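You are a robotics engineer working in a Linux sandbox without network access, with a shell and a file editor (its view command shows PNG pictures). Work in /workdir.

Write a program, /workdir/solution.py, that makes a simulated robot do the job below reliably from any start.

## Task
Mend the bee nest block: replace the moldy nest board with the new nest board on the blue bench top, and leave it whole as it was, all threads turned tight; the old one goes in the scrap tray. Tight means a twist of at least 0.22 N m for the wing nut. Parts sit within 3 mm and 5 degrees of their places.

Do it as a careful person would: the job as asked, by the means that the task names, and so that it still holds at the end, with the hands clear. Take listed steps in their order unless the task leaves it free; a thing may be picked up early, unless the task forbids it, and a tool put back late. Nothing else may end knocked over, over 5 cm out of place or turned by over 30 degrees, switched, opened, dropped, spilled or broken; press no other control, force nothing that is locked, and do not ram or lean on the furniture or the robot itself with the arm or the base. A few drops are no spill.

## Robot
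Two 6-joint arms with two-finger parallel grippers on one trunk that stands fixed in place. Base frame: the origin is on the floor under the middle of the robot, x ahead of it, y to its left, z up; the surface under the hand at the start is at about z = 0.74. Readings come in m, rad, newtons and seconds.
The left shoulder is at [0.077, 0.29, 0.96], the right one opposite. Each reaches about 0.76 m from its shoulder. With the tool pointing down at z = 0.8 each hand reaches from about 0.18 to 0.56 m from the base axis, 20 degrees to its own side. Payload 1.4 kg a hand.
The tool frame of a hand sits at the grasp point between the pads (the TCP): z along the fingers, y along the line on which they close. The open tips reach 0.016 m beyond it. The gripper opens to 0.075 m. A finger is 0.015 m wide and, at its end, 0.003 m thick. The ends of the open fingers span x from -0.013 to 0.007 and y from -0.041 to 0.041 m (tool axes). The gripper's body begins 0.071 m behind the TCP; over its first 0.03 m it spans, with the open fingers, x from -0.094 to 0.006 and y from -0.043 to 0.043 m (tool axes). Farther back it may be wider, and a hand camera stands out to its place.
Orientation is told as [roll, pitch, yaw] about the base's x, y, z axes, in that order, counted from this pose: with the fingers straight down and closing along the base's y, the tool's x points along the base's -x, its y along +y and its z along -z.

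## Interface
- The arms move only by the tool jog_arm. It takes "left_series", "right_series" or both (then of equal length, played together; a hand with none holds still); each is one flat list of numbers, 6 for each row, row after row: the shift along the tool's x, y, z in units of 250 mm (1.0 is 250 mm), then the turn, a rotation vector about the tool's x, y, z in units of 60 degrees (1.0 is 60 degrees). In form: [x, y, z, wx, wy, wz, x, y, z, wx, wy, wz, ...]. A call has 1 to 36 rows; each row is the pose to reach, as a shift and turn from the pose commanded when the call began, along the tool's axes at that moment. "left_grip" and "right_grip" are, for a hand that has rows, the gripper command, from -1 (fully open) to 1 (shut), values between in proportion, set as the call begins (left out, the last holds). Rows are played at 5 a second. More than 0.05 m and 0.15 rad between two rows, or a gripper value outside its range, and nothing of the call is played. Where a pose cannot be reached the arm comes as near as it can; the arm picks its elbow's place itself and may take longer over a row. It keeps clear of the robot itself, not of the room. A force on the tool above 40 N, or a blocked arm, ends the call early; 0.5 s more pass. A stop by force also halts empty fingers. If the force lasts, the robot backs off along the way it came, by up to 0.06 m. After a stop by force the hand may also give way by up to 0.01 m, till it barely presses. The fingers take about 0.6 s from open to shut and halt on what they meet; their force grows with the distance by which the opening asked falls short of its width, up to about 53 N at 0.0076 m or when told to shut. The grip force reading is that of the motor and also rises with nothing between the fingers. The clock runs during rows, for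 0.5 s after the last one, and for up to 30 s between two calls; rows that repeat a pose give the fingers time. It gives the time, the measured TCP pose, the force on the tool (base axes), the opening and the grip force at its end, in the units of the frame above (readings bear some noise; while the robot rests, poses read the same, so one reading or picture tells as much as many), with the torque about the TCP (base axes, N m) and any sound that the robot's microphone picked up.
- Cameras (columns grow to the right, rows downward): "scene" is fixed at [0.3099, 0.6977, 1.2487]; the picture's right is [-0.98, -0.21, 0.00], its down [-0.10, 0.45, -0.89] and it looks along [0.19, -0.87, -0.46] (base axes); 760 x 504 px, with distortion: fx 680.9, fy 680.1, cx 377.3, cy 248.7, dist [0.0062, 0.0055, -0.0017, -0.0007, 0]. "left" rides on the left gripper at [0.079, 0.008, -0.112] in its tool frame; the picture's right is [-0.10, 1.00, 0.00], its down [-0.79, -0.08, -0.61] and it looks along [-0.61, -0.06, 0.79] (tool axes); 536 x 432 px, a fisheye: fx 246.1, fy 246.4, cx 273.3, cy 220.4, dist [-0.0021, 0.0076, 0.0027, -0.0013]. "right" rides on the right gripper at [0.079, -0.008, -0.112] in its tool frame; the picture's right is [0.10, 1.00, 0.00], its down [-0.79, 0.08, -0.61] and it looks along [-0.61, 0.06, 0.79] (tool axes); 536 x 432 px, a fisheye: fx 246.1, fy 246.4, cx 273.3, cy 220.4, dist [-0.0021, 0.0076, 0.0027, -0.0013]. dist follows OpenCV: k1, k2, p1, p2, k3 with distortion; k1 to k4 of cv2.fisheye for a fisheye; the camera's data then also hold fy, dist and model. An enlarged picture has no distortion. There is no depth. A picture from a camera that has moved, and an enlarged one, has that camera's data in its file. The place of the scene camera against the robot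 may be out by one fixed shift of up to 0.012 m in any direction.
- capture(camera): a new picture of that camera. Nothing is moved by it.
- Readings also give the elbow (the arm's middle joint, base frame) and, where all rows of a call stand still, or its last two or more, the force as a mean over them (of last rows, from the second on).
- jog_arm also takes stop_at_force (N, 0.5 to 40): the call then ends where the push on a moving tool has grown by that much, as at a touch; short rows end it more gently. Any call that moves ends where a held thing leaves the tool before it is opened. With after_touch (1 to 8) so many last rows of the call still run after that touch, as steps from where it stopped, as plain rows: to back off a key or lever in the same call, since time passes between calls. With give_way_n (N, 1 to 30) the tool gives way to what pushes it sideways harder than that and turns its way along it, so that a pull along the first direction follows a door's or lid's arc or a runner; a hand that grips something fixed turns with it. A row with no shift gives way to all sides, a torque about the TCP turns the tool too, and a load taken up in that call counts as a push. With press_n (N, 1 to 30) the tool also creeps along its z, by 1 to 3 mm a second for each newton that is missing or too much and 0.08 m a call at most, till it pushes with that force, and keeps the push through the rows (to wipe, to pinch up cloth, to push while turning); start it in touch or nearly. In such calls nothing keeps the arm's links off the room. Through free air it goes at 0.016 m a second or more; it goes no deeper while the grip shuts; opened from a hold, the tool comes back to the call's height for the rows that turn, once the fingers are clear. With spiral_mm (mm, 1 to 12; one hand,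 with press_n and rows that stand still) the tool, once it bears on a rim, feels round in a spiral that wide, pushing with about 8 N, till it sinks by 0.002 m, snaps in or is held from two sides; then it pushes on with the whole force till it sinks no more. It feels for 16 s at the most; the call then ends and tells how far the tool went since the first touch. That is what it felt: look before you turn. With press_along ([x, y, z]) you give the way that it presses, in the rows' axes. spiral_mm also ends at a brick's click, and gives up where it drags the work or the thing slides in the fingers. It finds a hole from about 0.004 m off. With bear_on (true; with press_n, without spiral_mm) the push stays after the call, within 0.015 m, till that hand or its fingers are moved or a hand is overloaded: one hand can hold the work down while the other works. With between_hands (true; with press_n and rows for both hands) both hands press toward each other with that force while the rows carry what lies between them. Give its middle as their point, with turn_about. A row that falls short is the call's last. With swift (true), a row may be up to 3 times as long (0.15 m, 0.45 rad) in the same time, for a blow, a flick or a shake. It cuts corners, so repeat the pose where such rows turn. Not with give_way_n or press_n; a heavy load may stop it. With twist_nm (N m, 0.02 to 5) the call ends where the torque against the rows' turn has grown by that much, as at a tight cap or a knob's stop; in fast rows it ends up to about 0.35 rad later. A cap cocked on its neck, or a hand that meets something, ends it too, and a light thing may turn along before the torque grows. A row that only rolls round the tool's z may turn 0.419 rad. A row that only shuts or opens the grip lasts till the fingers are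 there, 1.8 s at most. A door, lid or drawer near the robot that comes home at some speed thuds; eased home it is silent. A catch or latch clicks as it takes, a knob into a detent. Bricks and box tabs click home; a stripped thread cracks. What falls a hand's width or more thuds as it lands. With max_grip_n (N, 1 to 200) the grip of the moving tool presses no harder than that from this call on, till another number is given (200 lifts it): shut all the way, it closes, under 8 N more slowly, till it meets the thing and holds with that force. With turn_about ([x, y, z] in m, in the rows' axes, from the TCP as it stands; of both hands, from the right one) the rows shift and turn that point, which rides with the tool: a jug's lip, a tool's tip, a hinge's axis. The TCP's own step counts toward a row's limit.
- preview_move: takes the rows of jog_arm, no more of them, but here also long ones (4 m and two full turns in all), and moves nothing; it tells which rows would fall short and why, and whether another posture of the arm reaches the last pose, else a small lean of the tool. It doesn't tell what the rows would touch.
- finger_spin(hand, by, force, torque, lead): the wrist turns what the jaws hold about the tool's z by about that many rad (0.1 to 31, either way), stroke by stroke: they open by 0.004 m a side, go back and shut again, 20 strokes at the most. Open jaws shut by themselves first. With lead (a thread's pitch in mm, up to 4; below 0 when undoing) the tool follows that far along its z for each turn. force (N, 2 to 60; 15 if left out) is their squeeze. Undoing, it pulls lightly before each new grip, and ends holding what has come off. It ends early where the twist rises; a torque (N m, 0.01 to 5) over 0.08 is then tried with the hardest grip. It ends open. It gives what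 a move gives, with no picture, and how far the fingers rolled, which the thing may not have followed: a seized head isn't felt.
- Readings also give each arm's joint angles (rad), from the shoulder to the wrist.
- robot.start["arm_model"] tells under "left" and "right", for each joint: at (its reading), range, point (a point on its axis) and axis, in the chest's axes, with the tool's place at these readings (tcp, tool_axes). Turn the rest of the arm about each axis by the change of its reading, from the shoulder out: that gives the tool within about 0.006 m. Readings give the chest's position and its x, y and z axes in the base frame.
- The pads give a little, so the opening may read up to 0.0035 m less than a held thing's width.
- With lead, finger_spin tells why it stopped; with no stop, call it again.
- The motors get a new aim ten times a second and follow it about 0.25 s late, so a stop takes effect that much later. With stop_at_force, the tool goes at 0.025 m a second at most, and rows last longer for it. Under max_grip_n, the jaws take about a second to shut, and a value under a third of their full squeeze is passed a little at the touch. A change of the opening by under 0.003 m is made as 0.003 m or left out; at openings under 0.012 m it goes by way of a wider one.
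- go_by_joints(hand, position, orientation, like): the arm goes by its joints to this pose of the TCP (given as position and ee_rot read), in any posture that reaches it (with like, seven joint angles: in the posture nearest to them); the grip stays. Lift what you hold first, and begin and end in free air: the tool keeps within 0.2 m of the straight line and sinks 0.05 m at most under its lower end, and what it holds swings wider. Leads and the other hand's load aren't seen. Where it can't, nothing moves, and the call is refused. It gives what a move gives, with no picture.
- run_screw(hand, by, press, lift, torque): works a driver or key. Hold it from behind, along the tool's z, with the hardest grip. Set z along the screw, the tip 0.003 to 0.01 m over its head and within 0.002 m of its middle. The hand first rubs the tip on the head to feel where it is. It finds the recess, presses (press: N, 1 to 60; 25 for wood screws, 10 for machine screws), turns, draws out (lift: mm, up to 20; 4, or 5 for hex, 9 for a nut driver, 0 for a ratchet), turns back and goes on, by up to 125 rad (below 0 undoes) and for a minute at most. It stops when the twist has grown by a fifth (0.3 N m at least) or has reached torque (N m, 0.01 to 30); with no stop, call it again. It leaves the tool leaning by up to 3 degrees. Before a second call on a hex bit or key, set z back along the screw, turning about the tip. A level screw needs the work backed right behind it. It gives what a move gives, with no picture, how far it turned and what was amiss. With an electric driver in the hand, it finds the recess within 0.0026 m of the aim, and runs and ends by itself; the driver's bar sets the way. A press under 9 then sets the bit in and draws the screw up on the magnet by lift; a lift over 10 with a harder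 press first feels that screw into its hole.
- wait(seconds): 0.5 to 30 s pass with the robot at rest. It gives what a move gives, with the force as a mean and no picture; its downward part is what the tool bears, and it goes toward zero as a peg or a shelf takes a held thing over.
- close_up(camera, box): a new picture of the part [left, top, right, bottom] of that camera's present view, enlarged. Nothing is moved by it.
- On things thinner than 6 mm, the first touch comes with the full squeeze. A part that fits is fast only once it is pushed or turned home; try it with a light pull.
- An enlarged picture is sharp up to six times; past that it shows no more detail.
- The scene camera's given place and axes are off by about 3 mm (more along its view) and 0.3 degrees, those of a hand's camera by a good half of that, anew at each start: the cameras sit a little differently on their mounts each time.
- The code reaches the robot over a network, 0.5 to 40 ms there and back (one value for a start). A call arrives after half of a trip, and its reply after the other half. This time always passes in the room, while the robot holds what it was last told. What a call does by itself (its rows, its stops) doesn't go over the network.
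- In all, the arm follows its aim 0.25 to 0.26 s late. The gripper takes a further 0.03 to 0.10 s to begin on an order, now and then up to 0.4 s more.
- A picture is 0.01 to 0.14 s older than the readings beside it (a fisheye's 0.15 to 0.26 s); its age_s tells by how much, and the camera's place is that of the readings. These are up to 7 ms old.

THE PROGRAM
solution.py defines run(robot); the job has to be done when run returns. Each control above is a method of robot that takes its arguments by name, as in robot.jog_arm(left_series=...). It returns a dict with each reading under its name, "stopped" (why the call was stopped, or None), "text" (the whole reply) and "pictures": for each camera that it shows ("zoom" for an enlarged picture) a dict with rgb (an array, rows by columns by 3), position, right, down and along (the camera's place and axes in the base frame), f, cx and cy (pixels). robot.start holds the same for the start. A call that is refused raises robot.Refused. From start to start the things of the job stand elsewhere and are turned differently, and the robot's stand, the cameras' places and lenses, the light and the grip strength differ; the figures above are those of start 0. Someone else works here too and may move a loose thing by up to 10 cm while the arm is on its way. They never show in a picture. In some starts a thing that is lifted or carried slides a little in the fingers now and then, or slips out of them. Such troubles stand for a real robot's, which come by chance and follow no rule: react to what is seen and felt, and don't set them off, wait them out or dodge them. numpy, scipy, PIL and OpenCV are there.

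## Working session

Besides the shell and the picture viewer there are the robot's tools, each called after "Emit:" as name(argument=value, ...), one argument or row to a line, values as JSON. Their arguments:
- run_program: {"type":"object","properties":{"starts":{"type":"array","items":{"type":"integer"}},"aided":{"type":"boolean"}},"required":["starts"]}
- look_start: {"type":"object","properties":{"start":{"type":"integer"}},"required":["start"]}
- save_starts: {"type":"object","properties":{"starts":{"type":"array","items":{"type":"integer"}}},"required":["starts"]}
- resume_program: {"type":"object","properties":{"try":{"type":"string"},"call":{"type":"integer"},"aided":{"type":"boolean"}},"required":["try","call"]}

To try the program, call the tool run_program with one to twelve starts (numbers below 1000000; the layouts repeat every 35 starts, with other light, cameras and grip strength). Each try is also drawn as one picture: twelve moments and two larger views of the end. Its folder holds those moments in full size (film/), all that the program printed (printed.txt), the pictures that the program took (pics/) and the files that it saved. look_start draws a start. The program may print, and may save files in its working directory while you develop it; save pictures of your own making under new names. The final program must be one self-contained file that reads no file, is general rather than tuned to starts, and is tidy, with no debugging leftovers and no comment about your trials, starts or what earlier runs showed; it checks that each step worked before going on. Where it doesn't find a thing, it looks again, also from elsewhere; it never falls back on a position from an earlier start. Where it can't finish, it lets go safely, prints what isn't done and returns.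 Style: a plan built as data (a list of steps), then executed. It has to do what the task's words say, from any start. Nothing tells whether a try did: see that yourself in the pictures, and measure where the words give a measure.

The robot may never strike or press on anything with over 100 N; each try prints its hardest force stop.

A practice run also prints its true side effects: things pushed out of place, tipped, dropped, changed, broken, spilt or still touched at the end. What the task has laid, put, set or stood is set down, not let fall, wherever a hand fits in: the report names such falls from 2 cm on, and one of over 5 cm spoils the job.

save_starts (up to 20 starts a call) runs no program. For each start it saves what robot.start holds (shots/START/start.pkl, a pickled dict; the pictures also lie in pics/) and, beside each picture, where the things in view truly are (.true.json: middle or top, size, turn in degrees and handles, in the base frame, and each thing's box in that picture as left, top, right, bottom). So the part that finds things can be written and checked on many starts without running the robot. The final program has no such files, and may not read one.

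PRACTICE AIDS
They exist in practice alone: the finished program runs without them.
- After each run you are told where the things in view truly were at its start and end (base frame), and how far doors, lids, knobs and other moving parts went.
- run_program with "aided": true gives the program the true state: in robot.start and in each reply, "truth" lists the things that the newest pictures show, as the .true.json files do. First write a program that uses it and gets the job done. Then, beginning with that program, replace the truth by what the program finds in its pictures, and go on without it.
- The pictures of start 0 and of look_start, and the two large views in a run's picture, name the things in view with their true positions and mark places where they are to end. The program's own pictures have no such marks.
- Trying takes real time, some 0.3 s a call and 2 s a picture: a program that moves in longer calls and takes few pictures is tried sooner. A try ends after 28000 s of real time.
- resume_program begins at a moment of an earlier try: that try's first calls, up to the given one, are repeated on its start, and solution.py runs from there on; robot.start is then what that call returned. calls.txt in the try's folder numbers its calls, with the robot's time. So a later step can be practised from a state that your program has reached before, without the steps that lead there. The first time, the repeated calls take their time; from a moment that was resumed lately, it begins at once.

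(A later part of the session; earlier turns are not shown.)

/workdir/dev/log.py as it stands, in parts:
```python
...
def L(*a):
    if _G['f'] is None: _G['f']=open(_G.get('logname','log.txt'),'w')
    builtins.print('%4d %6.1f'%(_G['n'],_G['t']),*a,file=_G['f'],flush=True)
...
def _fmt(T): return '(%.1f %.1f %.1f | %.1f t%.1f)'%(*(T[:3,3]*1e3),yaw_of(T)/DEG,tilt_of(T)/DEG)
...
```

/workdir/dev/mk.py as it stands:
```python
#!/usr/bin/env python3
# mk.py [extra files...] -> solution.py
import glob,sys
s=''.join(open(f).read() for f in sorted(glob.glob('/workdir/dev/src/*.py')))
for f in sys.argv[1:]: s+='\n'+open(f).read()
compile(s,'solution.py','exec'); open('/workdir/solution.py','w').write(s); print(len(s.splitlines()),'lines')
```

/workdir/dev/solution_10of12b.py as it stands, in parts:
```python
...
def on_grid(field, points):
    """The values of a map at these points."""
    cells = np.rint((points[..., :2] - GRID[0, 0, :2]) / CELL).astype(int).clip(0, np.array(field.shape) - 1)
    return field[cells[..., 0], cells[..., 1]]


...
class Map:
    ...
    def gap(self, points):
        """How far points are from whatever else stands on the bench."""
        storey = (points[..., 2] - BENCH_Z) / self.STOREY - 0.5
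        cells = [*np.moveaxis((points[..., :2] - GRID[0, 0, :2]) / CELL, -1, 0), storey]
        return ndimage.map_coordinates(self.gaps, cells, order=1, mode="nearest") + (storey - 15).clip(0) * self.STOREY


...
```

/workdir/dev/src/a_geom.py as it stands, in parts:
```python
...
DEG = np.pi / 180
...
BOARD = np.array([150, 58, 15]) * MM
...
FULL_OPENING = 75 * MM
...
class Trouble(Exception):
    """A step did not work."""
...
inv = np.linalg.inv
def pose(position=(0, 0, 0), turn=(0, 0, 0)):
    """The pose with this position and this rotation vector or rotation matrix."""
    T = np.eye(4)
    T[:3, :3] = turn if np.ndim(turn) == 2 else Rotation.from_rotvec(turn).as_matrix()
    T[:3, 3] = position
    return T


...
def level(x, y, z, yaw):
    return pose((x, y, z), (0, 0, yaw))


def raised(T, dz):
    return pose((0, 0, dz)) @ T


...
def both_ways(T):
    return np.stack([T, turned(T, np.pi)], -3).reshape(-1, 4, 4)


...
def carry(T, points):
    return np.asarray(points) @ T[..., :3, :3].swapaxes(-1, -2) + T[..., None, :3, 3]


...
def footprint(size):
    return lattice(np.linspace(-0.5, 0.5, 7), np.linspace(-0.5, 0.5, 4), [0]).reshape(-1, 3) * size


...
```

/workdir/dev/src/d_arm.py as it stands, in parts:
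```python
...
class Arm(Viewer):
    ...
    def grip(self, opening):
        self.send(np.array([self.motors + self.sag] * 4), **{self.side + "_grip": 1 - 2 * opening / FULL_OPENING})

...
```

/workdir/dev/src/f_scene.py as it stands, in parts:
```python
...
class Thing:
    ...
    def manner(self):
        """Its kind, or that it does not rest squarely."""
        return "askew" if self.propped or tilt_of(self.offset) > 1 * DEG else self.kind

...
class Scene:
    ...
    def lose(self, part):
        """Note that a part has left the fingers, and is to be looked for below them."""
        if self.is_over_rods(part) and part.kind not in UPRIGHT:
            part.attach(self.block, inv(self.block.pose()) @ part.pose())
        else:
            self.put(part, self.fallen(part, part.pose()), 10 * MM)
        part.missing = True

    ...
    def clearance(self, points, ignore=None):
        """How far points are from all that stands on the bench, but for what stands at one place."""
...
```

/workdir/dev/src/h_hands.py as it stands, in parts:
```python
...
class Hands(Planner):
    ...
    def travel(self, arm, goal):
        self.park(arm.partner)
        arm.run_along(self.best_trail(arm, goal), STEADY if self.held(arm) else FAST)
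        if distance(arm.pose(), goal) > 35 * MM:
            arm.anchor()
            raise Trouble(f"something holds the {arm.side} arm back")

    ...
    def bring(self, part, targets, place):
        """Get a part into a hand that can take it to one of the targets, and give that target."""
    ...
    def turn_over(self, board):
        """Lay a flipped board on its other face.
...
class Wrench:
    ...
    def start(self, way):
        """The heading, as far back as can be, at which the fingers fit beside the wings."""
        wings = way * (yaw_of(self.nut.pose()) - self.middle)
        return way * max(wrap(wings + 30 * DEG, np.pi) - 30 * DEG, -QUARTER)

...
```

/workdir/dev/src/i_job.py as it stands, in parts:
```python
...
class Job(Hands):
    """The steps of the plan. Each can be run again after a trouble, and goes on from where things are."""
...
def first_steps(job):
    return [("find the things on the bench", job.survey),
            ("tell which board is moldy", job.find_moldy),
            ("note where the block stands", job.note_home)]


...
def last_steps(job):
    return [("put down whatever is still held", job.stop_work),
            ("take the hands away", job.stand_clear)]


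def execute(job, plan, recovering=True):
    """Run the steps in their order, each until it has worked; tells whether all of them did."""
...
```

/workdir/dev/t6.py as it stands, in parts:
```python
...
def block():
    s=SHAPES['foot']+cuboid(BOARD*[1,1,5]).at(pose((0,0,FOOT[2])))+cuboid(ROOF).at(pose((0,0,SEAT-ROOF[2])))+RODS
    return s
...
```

Emit:
run_program(
  starts=[261,264,3,22],
  aided=true,
)

```text
start 261: the program ran to its end; ended at 121 s after 78 calls; force stops 0; side effects: none; picture: runs/054_start261/film.png
truly, at the start (base frame, m): nest board middle [0.505, 0.135, 0.769], turned -30.0 degrees; nest board middle [0.505, 0.135, 0.784], turned -30.0 degrees; nest board middle [0.605, 0.367, 0.747], turned -86.0 degrees; nest board middle [0.505, 0.135, 0.814], turned -30.0 degrees; nest board middle [0.505, 0.135, 0.829], turned -30.0 degrees; roof board middle [0.505, 0.135, 0.845], turned -30.0 degrees; wing nut middle [0.476, 0.085, 0.862], turned -30.0 degrees; wing nut middle [0.534, 0.185, 0.862], turned -30.0 degrees; moldy nest board middle [0.505, 0.135, 0.799], turned -30.0 degrees; scrap tray top [0.469, -0.144, 0.744], turned -68.0 degrees; nest block foot middle [0.505, 0.135, 0.804], turned -30.0 degrees; scrap tray middle [0.469, -0.144, 0.751], turned -68.0 degrees; escape cone middle [0.37, -0.3, 0.766], turned -90.0 degrees; escape cone middle [0.37, -0.37, 0.766], turned -90.0 degrees
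truly, at the end (base frame, m): nest board middle [0.505, 0.135, 0.769], turned -30.0 degrees; nest board middle [0.505, 0.135, 0.784], turned -30.0 degrees; nest board middle [0.419, 0.216, 0.747], turned -31.0 degrees; nest board middle [0.505, 0.135, 0.814], turned -30.0 degrees; nest board middle [0.505, 0.135, 0.829], turned -30.0 degrees; roof board middle [0.505, 0.135, 0.845], turned -30.0 degrees; wing nut middle [0.476, 0.085, 0.862], turned -30.0 degrees; wing nut middle [0.534, 0.185, 0.862], turned -30.0 degrees; moldy nest board middle [0.505, 0.135, 0.799], turned -30.0 degrees; scrap tray top [0.469, -0.144, 0.744], turned -68.0 degrees; escape cone middle [0.37, -0.37, 0.766], turned -90.0 degrees; escape cone middle [0.37, -0.3, 0.766], turned -90.0 degrees; long batten middle [0.347, -0.685, 0.749], turned -90.0 degrees; long batten middle [0.4, -0.685, 0.749], turned -90.0 degrees; short batten middle [0.557, -0.38, 0.749], turned 0.0 degrees; short batten middle [0.557, -0.327, 0.749], turned 0.0 degrees
78 121s end real 130 s

start 264: the program ran to its end; ended at 120 s after 74 calls; force stops 0; side effects: none; picture: runs/054_start264/film.png
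truly, at the start (base frame, m): nest board middle [0.405, -0.015, 0.769], turned -30.0 degrees; nest board middle [0.405, -0.015, 0.784], turned -30.0 degrees; nest board middle [0.39, 0.189, 0.747], turned 30.0 degrees; nest board middle [0.405, -0.015, 0.814], turned -30.0 degrees; nest board middle [0.405, -0.015, 0.829], turned -30.0 degrees; roof board middle [0.405, -0.015, 0.845], turned -30.0 degrees; wing nut middle [0.376, -0.065, 0.862], turned -30.0 degrees; wing nut middle [0.434, 0.035, 0.862], turned -30.0 degrees; moldy nest board middle [0.405, -0.015, 0.799], turned -30.0 degrees; scrap tray top [0.525, -0.27, 0.744], turned -79.0 degrees; nest block foot middle [0.405, -0.015, 0.804], turned -30.0 degrees; scrap tray middle [0.525, -0.27, 0.751], turned -79.0 degrees; escape cone middle [0.27, -0.45, 0.766], turned -90.0 degrees; leaflet middle [0.699, 0.069, 0.873], turned -90.0 degrees; short batten middle [0.457, -0.477, 0.749], turned 0.0 degrees; escape cone middle [0.27, -0.52, 0.766], turned -90.0 degrees
truly, at the end (base frame, m): nest board middle [0.405, -0.015, 0.769], turned -30.0 degrees; nest board middle [0.405, -0.015, 0.784], turned -30.0 degrees; nest board middle [0.292, 0.125, 0.747], turned 10.0 degrees; nest board middle [0.405, -0.015, 0.814], turned -30.0 degrees; nest board middle [0.405, -0.015, 0.829], turned -30.0 degrees; roof board middle [0.405, -0.015, 0.845], turned -30.0 degrees; wing nut middle [0.376, -0.065, 0.862], turned -30.0 degrees; wing nut middle [0.434, 0.035, 0.862], turned -30.0 degrees; moldy nest board middle [0.405, -0.015, 0.799], turned -30.0 degrees; scrap tray top [0.525, -0.27, 0.744], turned -79.0 degrees; escape cone middle [0.27, -0.45, 0.766], turned -90.0 degrees; escape cone middle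 [0.27, -0.52, 0.766], turned -90.0 degrees; mini hive roof middle [0.32, 0.6, 0.755], turned -90.0 degrees; short batten middle [0.457, -0.477, 0.749], turned 0.0 degrees; frame feeder middle [0.5, 0.482, 0.795], turned -90.0 degrees; mini frame middle [0.5, 0.527, 0.795], turned -90.0 degrees
74 120s end real 127 s

start 3: the program ran to its end; ended at 121 s after 76 calls; force stops 0; side effects: none; picture: runs/054_start3/film.png
truly, at the start (base frame, m): nest board middle [0.455, 0.135, 0.769], turned -30.0 degrees; nest board middle [0.455, 0.135, 0.784], turned -30.0 degrees; nest board middle [0.436, 0.335, 0.747], turned 127.0 degrees; nest board middle [0.455, 0.135, 0.814], turned -30.0 degrees; nest board middle [0.455, 0.135, 0.829], turned -30.0 degrees; roof board middle [0.455, 0.135, 0.845], turned -30.0 degrees; wing nut middle [0.426, 0.085, 0.862], turned -30.0 degrees; wing nut middle [0.484, 0.185, 0.862], turned -30.0 degrees; moldy nest board middle [0.455, 0.135, 0.799], turned -30.0 degrees; scrap tray top [0.484, -0.138, 0.744], turned -92.0 degrees; nest block foot middle [0.455, 0.135, 0.804], turned -30.0 degrees; scrap tray middle [0.484, -0.138, 0.751], turned -92.0 degrees; escape cone middle [0.32, -0.3, 0.766], turned -90.0 degrees; escape cone middle [0.32, -0.37, 0.766], turned -90.0 degrees
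truly, at the end (base frame, m): nest board middle [0.455, 0.135, 0.769], turned -30.0 degrees; nest board middle [0.455, 0.135, 0.784], turned -30.0 degrees; nest board middle [0.425, 0.337, 0.747], turned 31.0 degrees; nest board middle [0.455, 0.135, 0.814], turned -30.0 degrees; nest board middle [0.455, 0.135, 0.829], turned -30.0 degrees; roof board middle [0.455, 0.135, 0.845], turned -30.0 degrees; wing nut middle [0.426, 0.085, 0.862], turned -30.0 degrees; wing nut middle [0.484, 0.185, 0.862], turned -30.0 degrees; moldy nest board middle [0.455, 0.135, 0.799], turned -30.0 degrees; scrap tray top [0.484, -0.138, 0.744], turned -92.0 degrees; escape cone middle [0.32, -0.37, 0.766], turned -90.0 degrees; escape cone middle [0.32, -0.3, 0.766], turned -90.0 degrees; long batten middle [0.297, -0.685, 0.749], turned -90.0 degrees; short batten middle [0.507, -0.38, 0.749], turned 0.0 degrees; long batten middle [0.35, -0.685, 0.749], turned -90.0 degrees; short batten middle [0.507, -0.327, 0.749], turned 0.0 degrees
76 121s end real 125 s

start 22: the program ran to its end; ended at 183 s after 116 calls; force stops 0; side effects: none; picture: runs/054_start22/film.png
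truly, at the start (base frame, m): nest board middle [0.455, -0.065, 0.769], turned -30.0 degrees; nest board middle [0.455, -0.065, 0.784], turned -30.0 degrees; nest board middle [0.525, 0.107, 0.747], turned 106.0 degrees; nest board middle [0.455, -0.065, 0.814], turned -30.0 degrees; nest board middle [0.455, -0.065, 0.829], turned -30.0 degrees; roof board middle [0.455, -0.065, 0.845], turned -30.0 degrees; wing nut middle [0.426, -0.115, 0.862], turned -30.0 degrees; wing nut middle [0.484, -0.015, 0.862], turned -30.0 degrees; moldy nest board middle [0.455, -0.065, 0.799], turned -30.0 degrees; scrap tray top [0.419, -0.304, 0.744], turned -110.0 degrees; scrap tray middle [0.419, -0.304, 0.751], turned -110.0 degrees; nest block foot middle [0.455, -0.065, 0.804], turned -30.0 degrees; escape cone middle [0.32, -0.5, 0.766], turned -90.0 degrees
truly, at the end (base frame, m): nest board middle [0.455, -0.065, 0.769], turned -30.0 degrees; nest board middle [0.455, -0.065, 0.784], turned -30.0 degrees; nest board middle [0.375, 0.112, 0.747], turned 169.0 degrees; nest board middle [0.455, -0.065, 0.814], turned -30.0 degrees; nest board middle [0.455, -0.065, 0.829], turned -30.0 degrees; roof board middle [0.455, -0.065, 0.845], turned -30.0 degrees; wing nut middle [0.426, -0.115, 0.862], turned -30.0 degrees; wing nut middle [0.484, -0.015, 0.862], turned -30.0 degrees; moldy nest board middle [0.455, -0.065, 0.799], turned -30.0 degrees; scrap tray top [0.419, -0.304, 0.744], turned -110.0 degrees; escape cone middle [0.32, -0.5, 0.766], turned -90.0 degrees; escape cone middle [0.32, -0.57, 0.766], turned -90.0 degrees; scrap tray middle [0.419, -0.304, 0.751], turned -110.0 degrees; short batten middle [0.507, -0.527, 0.749], turned 0.0 degrees; short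 batten middle [0.507, -0.58, 0.749], turned 0.0 degrees
116 183s end real 180 s
```

```bash
cd /workdir/runs; for s in 261 264 3 22; do echo == $s; awk '$1>=33' 054_start$s/log.txt | grep "##\|STOP\|EXC\|SOUND\|spot?\|REFUSED\|learn" | tail -22| cut -c1-150; done
```

```text
== 261
  34   38.7    learn (588.2 372.5 740.0 | 4.6 t0.0) TRUE d[16.8 -5.5 -0.5] yaw -1 tilt 0 
  36   40.5    learn (587.9 372.7 740.0 | 4.6 t0.0) TRUE d[17.1 -5.7 -0.5] yaw -1 tilt 0 
  38   42.6    learn (587.5 372.9 740.0 | 4.7 t0.0) TRUE d[17.5 -5.9 -0.5] yaw -1 tilt 0 
  48   67.9 ## trying to flip: the new nest board does not show its grooves
  53   73.4    learn (490.6 140.3 740.0 | 60.4 t0.0) TRUE d[14.4 -5.3 -0.5] yaw -0 tilt 0 
  53   73.4  spot? the block left True (490.6 140.3 740.0 | 60.4 t0.0) TRUE d[14.4 -5.3 -0.5] yaw -0 tilt 0
  57   73.4    learn (384.8 350.0 740.0 | 80.0 t0.0) TRUE d[16.2 -5.  -0.5] yaw 0 tilt 180 
  57   73.4  spot? the new nest board left True (384.8 350.0 740.0 | 80.0 t0.0) TRUE d[16.2 -5.  -0.5] yaw 0 tilt 180
  57   73.4 ## done: flip
  57   73.4 ## KIND flipped flipped
  59   81.7    learn (384.6 350.5 740.0 | 79.8 t0.0) TRUE d[16.4 -5.5 -0.5] yaw 0 tilt 180 
  61   83.5    learn (384.4 350.5 740.0 | 79.8 t0.0) TRUE d[16.6 -5.5 -0.5] yaw 0 tilt 180 
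  63   85.5    learn (384.1 350.1 740.0 | 79.7 t0.0) TRUE d[16.9 -5.1 -0.5] yaw 0 tilt 180 
  74  111.5    learn (400.9 221.7 740.0 | 59.7 t0.0) TRUE d[18.1 -5.7 -0.5] yaw -1 tilt 0 
  74  111.5 ## done: back
  74  111.5 ## done: aside
  78  120.9 ## done: take the hands away
  78  120.9 ## end real 130 s
== 264
  34   41.4    learn (398.6 194.0 740.0 | 120.4 t0.0) TRUE d[-8.6 -5.  -0.5] yaw -0 tilt 0 
  45   67.8 ## trying to flip: the new nest board does not show its grooves
  50   73.3    learn (414.9 -12.2 740.0 | 60.2 t0.0) TRUE d[-9.9 -2.8 -0.5] yaw -0 tilt 0 
  50   73.3  spot? the block left True (414.9 -12.2 740.0 | 60.2 t0.0) TRUE d[-9.9 -2.8 -0.5] yaw -0 tilt 0
  54   73.3    learn (317.8 68.7 740.0 | -100.0 t0.0) TRUE d[-9.8 -3.7  2.5] yaw -0 tilt 178 
  54   73.3  spot? the new nest board left True (317.8 68.7 740.0 | -100.0 t0.0) TRUE d[-9.8 -3.7  2.5] yaw -0 tilt 178
  54   73.3 ## done: flip
  54   73.3 ## KIND flipped flipped
  56   82.5    learn (318.5 68.6 740.0 | -100.0 t0.0) TRUE d[-10.5  -3.6   2.5] yaw -0 tilt 178 
  58   84.3    learn (318.5 68.5 740.0 | -100.0 t0.0) TRUE d[-10.5  -3.5   2.5] yaw 0 tilt 178 
  60   86.4    learn (318.6 68.5 740.0 | -100.0 t0.0) TRUE d[-10.6  -3.5   2.5] yaw 0 tilt 178 
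  70  111.3    learn (301.5 128.2 740.0 | -79.6 t0.0) TRUE d[-9.5 -3.2 -0.5] yaw -0 tilt 0 
  70  111.3 ## done: back
  70  111.3 ## done: aside
  74  119.9 ## done: take the hands away
  74  119.9 ## end real 127 s
== 3
  33   40.7    learn (433.7 332.7 740.0 | 36.4 t0.0) TRUE d[ 2.3  2.3 -0.5] yaw 1 tilt 0 
  35   42.5    learn (433.9 332.3 740.0 | 36.4 t0.0) TRUE d[ 2.1  2.7 -0.5] yaw 1 tilt 0 
  37   44.6    learn (433.6 332.4 740.0 | 36.5 t0.0) TRUE d[ 2.4  2.6 -0.5] yaw 1 tilt 0 
  47   69.5 ## trying to flip: the new nest board does not show its grooves
  52   75.1    learn (451.9 131.6 740.0 | 59.6 t0.0) TRUE d[ 3.1  3.4 -0.5] yaw 0 tilt 0 
  52   75.1  spot? the block left True (451.9 131.6 740.0 | 59.6 t0.0) TRUE d[ 3.1  3.4 -0.5] yaw 0 tilt 0
  56   75.1    learn (402.8 308.3 740.0 | 60.3 t0.0) TRUE d[ 2.2  2.7 -0.5] yaw 1 tilt 180 
  56   75.1  spot? the new nest board left True (402.8 308.3 740.0 | 60.3 t0.0) TRUE d[ 2.2  2.7 -0.5] yaw 1 tilt 180
  56   75.1 ## done: flip
  56   75.1 ## KIND flipped flipped
  58   83.5    learn (402.7 307.8 740.0 | 60.4 t0.0) TRUE d[ 2.3  3.2 -0.5] yaw 1 tilt 180 
  60   85.3    learn (403.0 307.8 740.0 | 60.4 t0.0) TRUE d[ 2.   3.2 -0.5] yaw 1 tilt 180 
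  62   87.4    learn (403.0 307.7 740.0 | 60.3 t0.0) TRUE d[ 2.   3.3 -0.5] yaw 1 tilt 180 
  72  112.1    learn (422.2 336.9 740.0 | -59.8 t0.0) TRUE d[ 2.8  0.1 -0.5] yaw 1 tilt 0 
  72  112.1 ## done: back
  72  112.1 ## done: aside
  76  120.6 ## done: take the hands away
  76  120.6 ## end real 125 s
== 22
  76  111.1    learn (321.6 -9.1 740.0 | 80.1 t0.0) TRUE d[-6.6 -3.9 -0.5] yaw -1 tilt 180 
  76  111.1  spot? the new nest board right True (321.6 -9.1 740.0 | 80.1 t0.0) TRUE d[-6.6 -3.9 -0.5] yaw -1 tilt 180
  76  111.1 ## done: flip
  76  111.1 ## KIND flipped flipped
  79  123.7    learn (320.7 -11.5 740.0 | 80.4 t0.0) TRUE d[-5.7 -1.5 -0.5] yaw -1 tilt 180 
  81  125.5    learn (321.0 -11.6 740.0 | 80.4 t0.0) TRUE d[-6.  -1.4 -0.5] yaw -1 tilt 180 
  83  127.6    learn (320.7 -11.8 740.0 | 80.3 t0.0) TRUE d[-5.7 -1.2 -0.5] yaw -1 tilt 180 
  85  130.9 STOP stopped in row 7 (left hand): the held thing left the tool; the commanded pose is now the measured one
  85  130.9 ## trying to back: the left arm stopped short: stopped in row 7 (left hand): the held thing left the tool; the commanded pose is now the m
  92  138.6    learn (462.4 -61.9 740.0 | 60.9 t0.0) TRUE d[-7.4 -3.1 -0.5] yaw -1 tilt 0 
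  92  138.6  spot? the block left True (462.4 -61.9 740.0 | 60.9 t0.0) TRUE d[-7.4 -3.1 -0.5] yaw -1 tilt 0
  96  138.6    learn (321.6 -8.2 740.0 | 80.2 t0.0) TRUE d[-6.6 -1.8 -0.5] yaw -1 tilt 180 
  96  138.6  spot? the new nest board left True (321.6 -8.2 740.0 | 80.2 t0.0) TRUE d[-6.6 -1.8 -0.5] yaw -1 tilt 180
  96  138.6 ## KIND flipped flipped
  98  145.5    learn (322.1 -8.1 740.0 | 80.4 t0.0) TRUE d[-7.1 -1.9 -0.5] yaw -1 tilt 180 
 100  147.3    learn (322.1 -8.3 740.0 | 80.4 t0.0) TRUE d[-7.1 -1.7 -0.5] yaw -1 tilt 180 
 102  149.4    learn (322.1 -8.4 740.0 | 80.4 t0.0) TRUE d[-7.1 -1.6 -0.5] yaw -1 tilt 180 
 112  174.6    learn (378.0 114.8 740.0 | -99.9 t0.0) TRUE d[-3.  -2.8 -0.5] yaw -1 tilt 0 
 112  174.6 ## done: back
 112  174.6 ## done: aside
 116  183.4 ## done: take the hands away
 116  183.4 ## end real 180 s
```

```bash
cd /workdir/dev; cat > x16.py <<'EOF'
# ---- practice only: turn the new board upside down, let it fall beside the block, have the program right it
def _flip(job,done):
    if done: return
    try: job.turn_over(job.new)
    except Trouble as e:
        if 'grooves' in str(e): done.append(1)
        raise
def _drop(job,rng,done):
    if done: return
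    b=job.new; B=job.block.pose(); c=[]
    s=1 if B[0,1]>0 else -1
    for _ in range(200):
        T=B@level(rng.uniform(-.05,.05),s*rng.uniform(.08,.11),.085,rng.uniform(-15,15)*DEG)
        P=carry(T,footprint(BOARD)); T=raised(T,.02)
        if on_grid(job.map.room,T[None,:3,3]).min()>.0 and job.map.gap(P).min()>.015 and job.clearance(carry(T,footprint(BOARD)),b.base).min()>.004: c.append(T)
    if not c: done.append(0); return L('## NO DROP')
    try: T=job.bring(b,both_ways(np.array(c[:8])),None)
    except Trouble as e:
        if 'no hand can take' in str(e): done.append(0); return L('## NO DROP')
        raise
    arm=b.base; job.travel(arm,T@inv(b.offset)); done.append(1); L('## DROP',_fmt(inv(B)@b.pose()))
    arm.grip(FULL_OPENING); job.lose(b); b.kind='board'; raise Trouble('dropped')
def _back(job):
    L('## KIND',job.new.kind,job.new.manner())
    if job.new.kind=='flipped': job.turn_over(job.new)
def _run(robot):
    job=Job(robot); rng=np.random.default_rng(int(robot.start['left_position'][0]*1e5))
    if not execute(job,first_steps(job)): return
    execute(job,[('near',job.bring_block_near),('flip',_flip,job,[]),('drop',_drop,job,rng,[]),('back',_back,job),('aside',job.lay_aside,job.new,None)])
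    execute(job,last_steps(job)[1:],False)
ATTEMPTS=6
EOF
python3 mk.py log.py x16.py; cat ../runs/051_start264/printed.txt | head -30
```

```text
2440 lines
done: find the things on the bench
done: tell which board is moldy
done: note where the block stands
done: bring the block within easy reach
done: take off wing nut 1
done: take off wing nut 2
done: lay the roof aside
done: lay nest board 5 aside
done: lay nest board 4 aside
done: put the moldy board in the scrap tray
done: put the new nest board on the block
trying to put nest board 4 on the block: the left arm stopped short: stopped in row 17 (left hand): the held thing left the tool; the commanded pose is now the measured one
trying to put nest board 4 on the block: nest board 4 is not where it was
trying to put nest board 4 on the block: nest board 4 is not where it was
trying to put nest board 4 on the block: nest board 4 is not where it was
trying to put nest board 4 on the block: nest board 4 is not where it was
trying to put nest board 4 on the block: nest board 4 is not where it was
trying to put nest board 4 on the block: nest board 4 is not where it was
trying to put nest board 4 on the block: nest board 4 is not where it was
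trying to put nest board 4 on the block: nest board 4 is not where it was
trying to put nest board 4 on the block: nest board 4 is not where it was
trying to put nest board 4 on the block: nest board 4 is not where it was
trying to put nest board 4 on the block: nest board 4 is not where it was
trying to put nest board 4 on the block: nest board 4 is not where it was
trying to put nest board 4 on the block: nest board 4 is not where it was
trying to put nest board 4 on the block: nest board 4 is not where it was
trying to put nest board 4 on the block: nest board 4 is not where it was
trying to put nest board 4 on the block: nest board 4 is not where it was
trying to put nest board 4 on the block: nest board 4 is not where it was
trying to put nest board 4 on the block: nest board 4 is not where it was
```

Emit:
run_program(
  starts=[264,8,16,27],
  aided=true,
)

```text
start 264: the program ran to its end; ended at 149 s after 97 calls; force stops 0; side effects: none; picture: runs/055_start264/film.png
truly, at the start (base frame, m): nest board middle [0.405, -0.015, 0.769], turned -30.0 degrees; nest board middle [0.405, -0.015, 0.784], turned -30.0 degrees; nest board middle [0.39, 0.189, 0.747], turned 30.0 degrees; nest board middle [0.405, -0.015, 0.814], turned -30.0 degrees; nest board middle [0.405, -0.015, 0.829], turned -30.0 degrees; roof board middle [0.405, -0.015, 0.845], turned -30.0 degrees; wing nut middle [0.376, -0.065, 0.862], turned -30.0 degrees; wing nut middle [0.434, 0.035, 0.862], turned -30.0 degrees; moldy nest board middle [0.405, -0.015, 0.799], turned -30.0 degrees; scrap tray top [0.525, -0.27, 0.744], turned -79.0 degrees; nest block foot middle [0.405, -0.015, 0.804], turned -30.0 degrees; scrap tray middle [0.525, -0.27,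 0.751], turned -79.0 degrees; escape cone middle [0.27, -0.45, 0.766], turned -90.0 degrees; leaflet middle [0.699, 0.069, 0.873], turned -90.0 degrees; short batten middle [0.457, -0.477, 0.749], turned 0.0 degrees; escape cone middle [0.27, -0.52, 0.766], turned -90.0 degrees
truly, at the end (base frame, m): nest board middle [0.379, -0.005, 0.769], turned -45.0 degrees; nest board middle [0.379, -0.005, 0.784], turned -45.0 degrees; nest board middle [0.284, -0.17, 0.747], turned 10.0 degrees; nest board middle [0.379, -0.005, 0.814], turned -45.0 degrees; nest board middle [0.379, -0.005, 0.829], turned -45.0 degrees; roof board middle [0.379, -0.005, 0.845], turned -45.0 degrees; wing nut middle [0.338, -0.046, 0.862], turned -45.0 degrees; wing nut middle [0.42, 0.036, 0.862], turned -45.0 degrees; moldy nest board middle [0.379, -0.005, 0.799], turned -45.0 degrees; scrap tray top [0.525, -0.27, 0.744], turned -79.0 degrees; escape cone middle [0.27, -0.45, 0.766], turned -90.0 degrees; escape cone middle [0.27, -0.52, 0.766], turned -90.0 degrees; mini hive roof middle [0.32, 0.6, 0.755], turned -90.0 degrees; short batten middle [0.457, -0.477, 0.749], turned 0.0 degrees; frame feeder middle [0.5, 0.482, 0.795], turned -90.0 degrees; mini frame middle [0.5, 0.527, 0.795], turned -90.0 degrees
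97 148s end real 154 s

start 8: the program ran to its end; ended at 277 s after 170 calls; force stops 0; side effects: none; picture: runs/055_start8/film.png
truly, at the start (base frame, m): nest board middle [0.405, 0.035, 0.769], turned -30.0 degrees; nest board middle [0.405, 0.035, 0.784], turned -30.0 degrees; nest board middle [0.349, 0.294, 0.747], turned 95.0 degrees; nest board middle [0.405, 0.035, 0.814], turned -30.0 degrees; nest board middle [0.405, 0.035, 0.829], turned -30.0 degrees; roof board middle [0.405, 0.035, 0.845], turned -30.0 degrees; wing nut middle [0.376, -0.015, 0.862], turned -30.0 degrees; wing nut middle [0.434, 0.085, 0.862], turned -30.0 degrees; moldy nest board middle [0.405, 0.035, 0.799], turned -30.0 degrees; scrap tray top [0.439, -0.235, 0.744], turned -97.0 degrees; nest block foot middle [0.405, 0.035, 0.804], turned -30.0 degrees; scrap tray middle [0.439, -0.235, 0.751], turned -97.0 degrees; escape cone middle [0.27, -0.4, 0.766], turned -90.0 degrees; short batten middle [0.457, -0.427, 0.749], turned 0.0 degrees; escape cone middle [0.27, -0.47, 0.766], turned -90.0 degrees; short batten middle [0.457, -0.48, 0.749], turned 0.0 degrees
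truly, at the end (base frame, m): nest board middle [0.405, 0.035, 0.769], turned -30.0 degrees; nest board middle [0.405, 0.035, 0.784], turned -30.0 degrees; nest board middle [0.357, 0.236, 0.747], turned -148.0 degrees; nest board middle [0.405, 0.035, 0.814], turned -30.0 degrees; nest board middle [0.405, 0.035, 0.829], turned -30.0 degrees; roof board middle [0.405, 0.035, 0.845], turned -30.0 degrees; wing nut middle [0.376, -0.016, 0.862], turned -30.0 degrees; wing nut middle [0.435, 0.085, 0.862], turned -30.0 degrees; moldy nest board middle [0.405, 0.035, 0.799], turned -30.0 degrees; scrap tray top [0.439, -0.235, 0.744], turned -97.0 degrees; escape cone middle [0.27, -0.4, 0.766], turned -90.0 degrees; escape cone middle [0.27, -0.47, 0.766], turned -90.0 degrees; short batten middle [0.457, -0.427, 0.749], turned 0.0 degrees; short batten middle [0.457, -0.48, 0.749], turned 0.0 degrees; mini hive roof middle [0.32, 0.65, 0.755], turned -90.0 degrees; scrap tray middle [0.439, -0.235, 0.751], turned -97.0 degrees
170 276s end real 283 s

start 16: the program ran to its end; ended at 260 s after 120 calls; force stops 0; side effects: none; picture: runs/055_start16/film.png
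truly, at the start (base frame, m): nest board middle [0.505, 0.135, 0.769], turned -30.0 degrees; nest board middle [0.505, 0.135, 0.784], turned -30.0 degrees; nest board middle [0.605, 0.367, 0.747], turned -86.0 degrees; nest board middle [0.505, 0.135, 0.814], turned -30.0 degrees; nest board middle [0.505, 0.135, 0.829], turned -30.0 degrees; roof board middle [0.505, 0.135, 0.845], turned -30.0 degrees; wing nut middle [0.476, 0.085, 0.862], turned -30.0 degrees; wing nut middle [0.534, 0.185, 0.862], turned -30.0 degrees; moldy nest board middle [0.505, 0.135, 0.799], turned -30.0 degrees; scrap tray top [0.469, -0.144, 0.744], turned -68.0 degrees; nest block foot middle [0.505, 0.135, 0.804], turned -30.0 degrees; scrap tray middle [0.469, -0.144, 0.751], turned -68.0 degrees; escape cone middle [0.37, -0.3, 0.766], turned -90.0 degrees; escape cone middle [0.37, -0.37, 0.766], turned -90.0 degrees
truly, at the end (base frame, m): nest board middle [0.494, 0.12, 0.769], turned -26.0 degrees; nest board middle [0.494, 0.12, 0.784], turned -26.0 degrees; nest board middle [0.554, 0.035, 0.747], turned 155.0 degrees; nest board middle [0.494, 0.12, 0.814], turned -26.0 degrees; nest board middle [0.494, 0.12, 0.829], turned -26.0 degrees; roof board middle [0.494, 0.12, 0.845], turned -26.0 degrees; wing nut middle [0.469, 0.068, 0.862], turned -26.0 degrees; wing nut middle [0.519, 0.173, 0.862], turned -26.0 degrees; moldy nest board middle [0.494, 0.12, 0.799], turned -26.0 degrees; scrap tray top [0.469, -0.144, 0.744], turned -68.0 degrees; escape cone middle [0.37, -0.37, 0.766], turned -90.0 degrees; escape cone middle [0.37, -0.3, 0.766], turned -90.0 degrees; long batten middle [0.347, -0.685, 0.749], turned -90.0 degrees; long batten middle [0.4, -0.685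, 0.749], turned -90.0 degrees; short batten middle [0.557, -0.38, 0.749], turned 0.0 degrees; short batten middle [0.557, -0.327, 0.749], turned 0.0 degrees
116 251s not done: drop; back; aside
120 260s end real 312 s

start 27: the program ran to its end; ended at 245 s after 167 calls; force stops 5, the hardest at 50 N; side effects: nest foot was pushed out of place; picture: runs/055_start27/film.png
truly, at the start (base frame, m): nest board middle [0.405, -0.065, 0.769], turned -30.0 degrees; nest board middle [0.405, -0.065, 0.784], turned -30.0 degrees; nest board middle [0.525, 0.129, 0.747], turned 83.0 degrees; nest board middle [0.405, -0.065, 0.814], turned -30.0 degrees; nest board middle [0.405, -0.065, 0.829], turned -30.0 degrees; roof board middle [0.405, -0.065, 0.845], turned -30.0 degrees; wing nut middle [0.376, -0.115, 0.862], turned -30.0 degrees; wing nut middle [0.434, -0.015, 0.862], turned -30.0 degrees; moldy nest board middle [0.405, -0.065, 0.799], turned -30.0 degrees; scrap tray top [0.493, -0.326, 0.744], turned -88.0 degrees; nest block foot middle [0.405, -0.065, 0.804], turned -30.0 degrees; scrap tray middle [0.493, -0.326, 0.751], turned -88.0 degrees; escape cone middle [0.27, -0.5, 0.766], turned -90.0 degrees
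truly, at the end (base frame, m): nest board middle [0.297, -0.148, 0.769], turned -22.0 degrees; nest board middle [0.297, -0.148, 0.784], turned -22.0 degrees; nest board middle [0.318, -0.235, 0.813], turned 58.0 degrees; nest board middle [0.297, -0.148, 0.814], turned -22.0 degrees; nest board middle [0.297, -0.148, 0.829], turned -22.0 degrees; roof board middle [0.297, -0.148, 0.845], turned -22.0 degrees; wing nut middle [0.275, -0.202, 0.862], turned -12.0 degrees; wing nut middle [0.319, -0.095, 0.862], turned -22.0 degrees; moldy nest board middle [0.297, -0.148, 0.799], turned -22.0 degrees; scrap tray top [0.493, -0.326, 0.744], turned -88.0 degrees; escape cone middle [0.27, -0.5, 0.766], turned -90.0 degrees; escape cone middle [0.27, -0.57, 0.766], turned -90.0 degrees; mini hive roof middle [0.32, 0.55, 0.755], turned -90.0 degrees; mini frame middle [0.5, 0.477, 0.795], turned -90.0 degrees; frame feeder middle [0.5, 0.432, 0.795], turned -90.0 degrees; short batten middle [0.457, -0.527, 0.749], turned 0.0 degrees
159 232s not done: back; aside
167 245s end real 320 s
```

```bash
cd /workdir/runs; for s in 264 8 16 27; do echo == $s; sed -n '/done: near/,$p' 055_start$s/log.txt | grep "##\|STOP\|EXC\|SOUND\|spot? the new\|REFUSED" | tail -26| cut -c1-150; grep learn 055_start$s/log.txt | tail -1; done
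```

```text
== 264
  28   31.4 ## done: near
  46   67.9 ## trying to flip: the new nest board does not show its grooves
  55   73.4  spot? the new nest board left True (300.4 107.8 740.0 | -79.8 t0.0) TRUE d[-9.4 -3.8  1.5] yaw -0 tilt 179
  55   73.4 ## done: flip
  67  100.1 ## DROP (-40.6 -110.9 109.4 | 170.9 t0.4)
  68  101.4 ## trying to drop: dropped
  77  105.6  spot? the new nest board right True (492.0 -102.0 740.0 | -128.1 t0.0) TRUE d[-12.   -5.  111.5] yaw -1 tilt 179
  77  105.6 ## done: drop
  77  105.6 ## KIND flipped flipped
  93  140.2 ## done: back
  93  140.2 ## done: aside
  97  148.5 ## done: take the hands away
  97  148.5 ## end real 154 s
  93  140.2    learn (298.0 -169.6 740.0 | 100.1 t0.0) TRUE d[-14.   -0.4  -0.5] yaw -0 tilt 0 
== 8
  31   34.1 ## done: near
  67  100.9 ## trying to flip: the new nest board does not show its grooves
  76  106.4  spot? the new nest board left True (447.3 191.1 740.0 | -39.9 t0.0) TRUE d[-4.3 10.9  2.5] yaw 2 tilt 178
  76  106.4 ## done: flip
 107  162.2 ## DROP (-3.4 -90.7 106.4 | 8.2 t0.0)
 108  163.5 SOUND heard: thud
 108  163.5 ## trying to drop: dropped
 117  167.9  spot? the new nest board right True (484.5 -28.6 740.0 | 64.6 t0.0) TRUE d[ 1.5 12.6 -0.5] yaw 1 tilt 180
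 117  167.9 ## done: drop
 117  167.9 ## KIND flipped flipped
 166  268.1 ## done: back
 166  268.1 ## done: aside
 170  276.5 ## done: take the hands away
 170  276.5 ## end real 283 s
 166  268.1    learn (364.2 228.7 740.0 | -59.9 t0.0) TRUE d[-7.2  7.3 -0.5] yaw 2 tilt 0 
== 16
  49   56.0 ## done: near
  65   91.0 ## trying to flip: the new nest board does not show its grooves
  74   96.6  spot? the new nest board left True (404.0 245.9 740.0 | 59.7 t0.0) TRUE d[18.  -6.9 -0.5] yaw -1 tilt 180
  74   96.6 ## done: flip
  74   96.6 ## trying to drop: there is no free spot within reach for the new nest board
  76  116.7 ## trying to drop: there is no free spot within reach for the new nest board
  78  133.1 ## trying to drop: there is no free spot within reach for the new nest board
  80  151.0 ## trying to drop: there is no free spot within reach for the new nest board
  82  168.9 ## trying to drop: there is no free spot within reach for the new nest board
 115  249.3 ## DROP (-40.9 -84.5 103.4 | -7.6 t0.4)
 116  250.7 ## trying to drop: dropped
 116  250.7 ## not done: drop; back; aside
 120  259.9 ## done: take the hands away
 120  259.9 ## end real 312 s
 109  236.8    learn (378.9 200.3 740.0 | 60.3 t0.0) TRUE d[19.1 -5.3 -0.5] yaw -0 tilt 180 
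== 27
  68   95.6 ## trying to drop: the fingers did not get round the new nest board
  77  108.6 ## trying to drop: the fingers did not get round the new nest board
  93  134.2 ## DROP (-45.6 -101.1 99.4 | 165.0 t1.4)
  94  135.6 SOUND heard: thud
  94  135.6 ## trying to drop: dropped
 106  139.9  spot? the new nest board right True (471.0 -157.5 740.0 | -128.5 t0.0) TRUE d[ 1.   1.5 -0.5] yaw 1 tilt 180
 106  139.9 ## done: drop
 106  139.9 ## KIND flipped flipped
 135  189.1 ## trying to back: something is in the way of the new nest board
 138  194.8 ## KIND flipped askew
 139  198.8 STOP stopped in row 8 (right hand): the force on the tool passed its limit at 47 N (the readings are from after the stop); the commanded p
 139  198.8 ## trying to back: the right arm stopped short: stopped in row 8 (right hand): the force on the tool passed its limit at 47 N (the reading
 143  203.7 ## KIND flipped askew
 144  207.5 STOP stopped in row 8 (right hand): the force on the tool passed its limit at 42 N (the readings are from after the stop); the commanded p
 144  207.5 ## trying to back: the right arm stopped short: stopped in row 8 (right hand): the force on the tool passed its limit at 42 N (the reading
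 148  212.2 ## KIND flipped askew
 149  215.9 STOP stopped in row 7 (right hand): the force on the tool passed its limit at 48 N (the readings are from after the stop); the commanded p
 149  215.9 ## trying to back: the right arm stopped short: stopped in row 7 (right hand): the force on the tool passed its limit at 48 N (the reading
 154  223.1 STOP stopped in row 8 (right hand): the force on the tool passed its limit at 50 N (the readings are from after the stop); the commanded p
 154  223.1 ## trying to back: the right arm stopped short: stopped in row 8 (right hand): the force on the tool passed its limit at 50 N (the reading
 158  227.9 ## KIND flipped askew
 159  231.8 STOP stopped in row 7 (right hand): the force on the tool passed its limit at 44 N (the readings are from after the stop); the commanded p
 159  231.8 ## trying to back: the right arm stopped short: stopped in row 7 (right hand): the force on the tool passed its limit at 44 N (the reading
 159  231.8 ## not done: back; aside
 167  244.7 ## done: take the hands away
 167  244.7 ## end real 320 s
 126  173.3    learn (482.5 -162.2 740.0 | -128.4 t0.0) TRUE d[ 1.5  1.2 -0.5] yaw 0 tilt 180 
```

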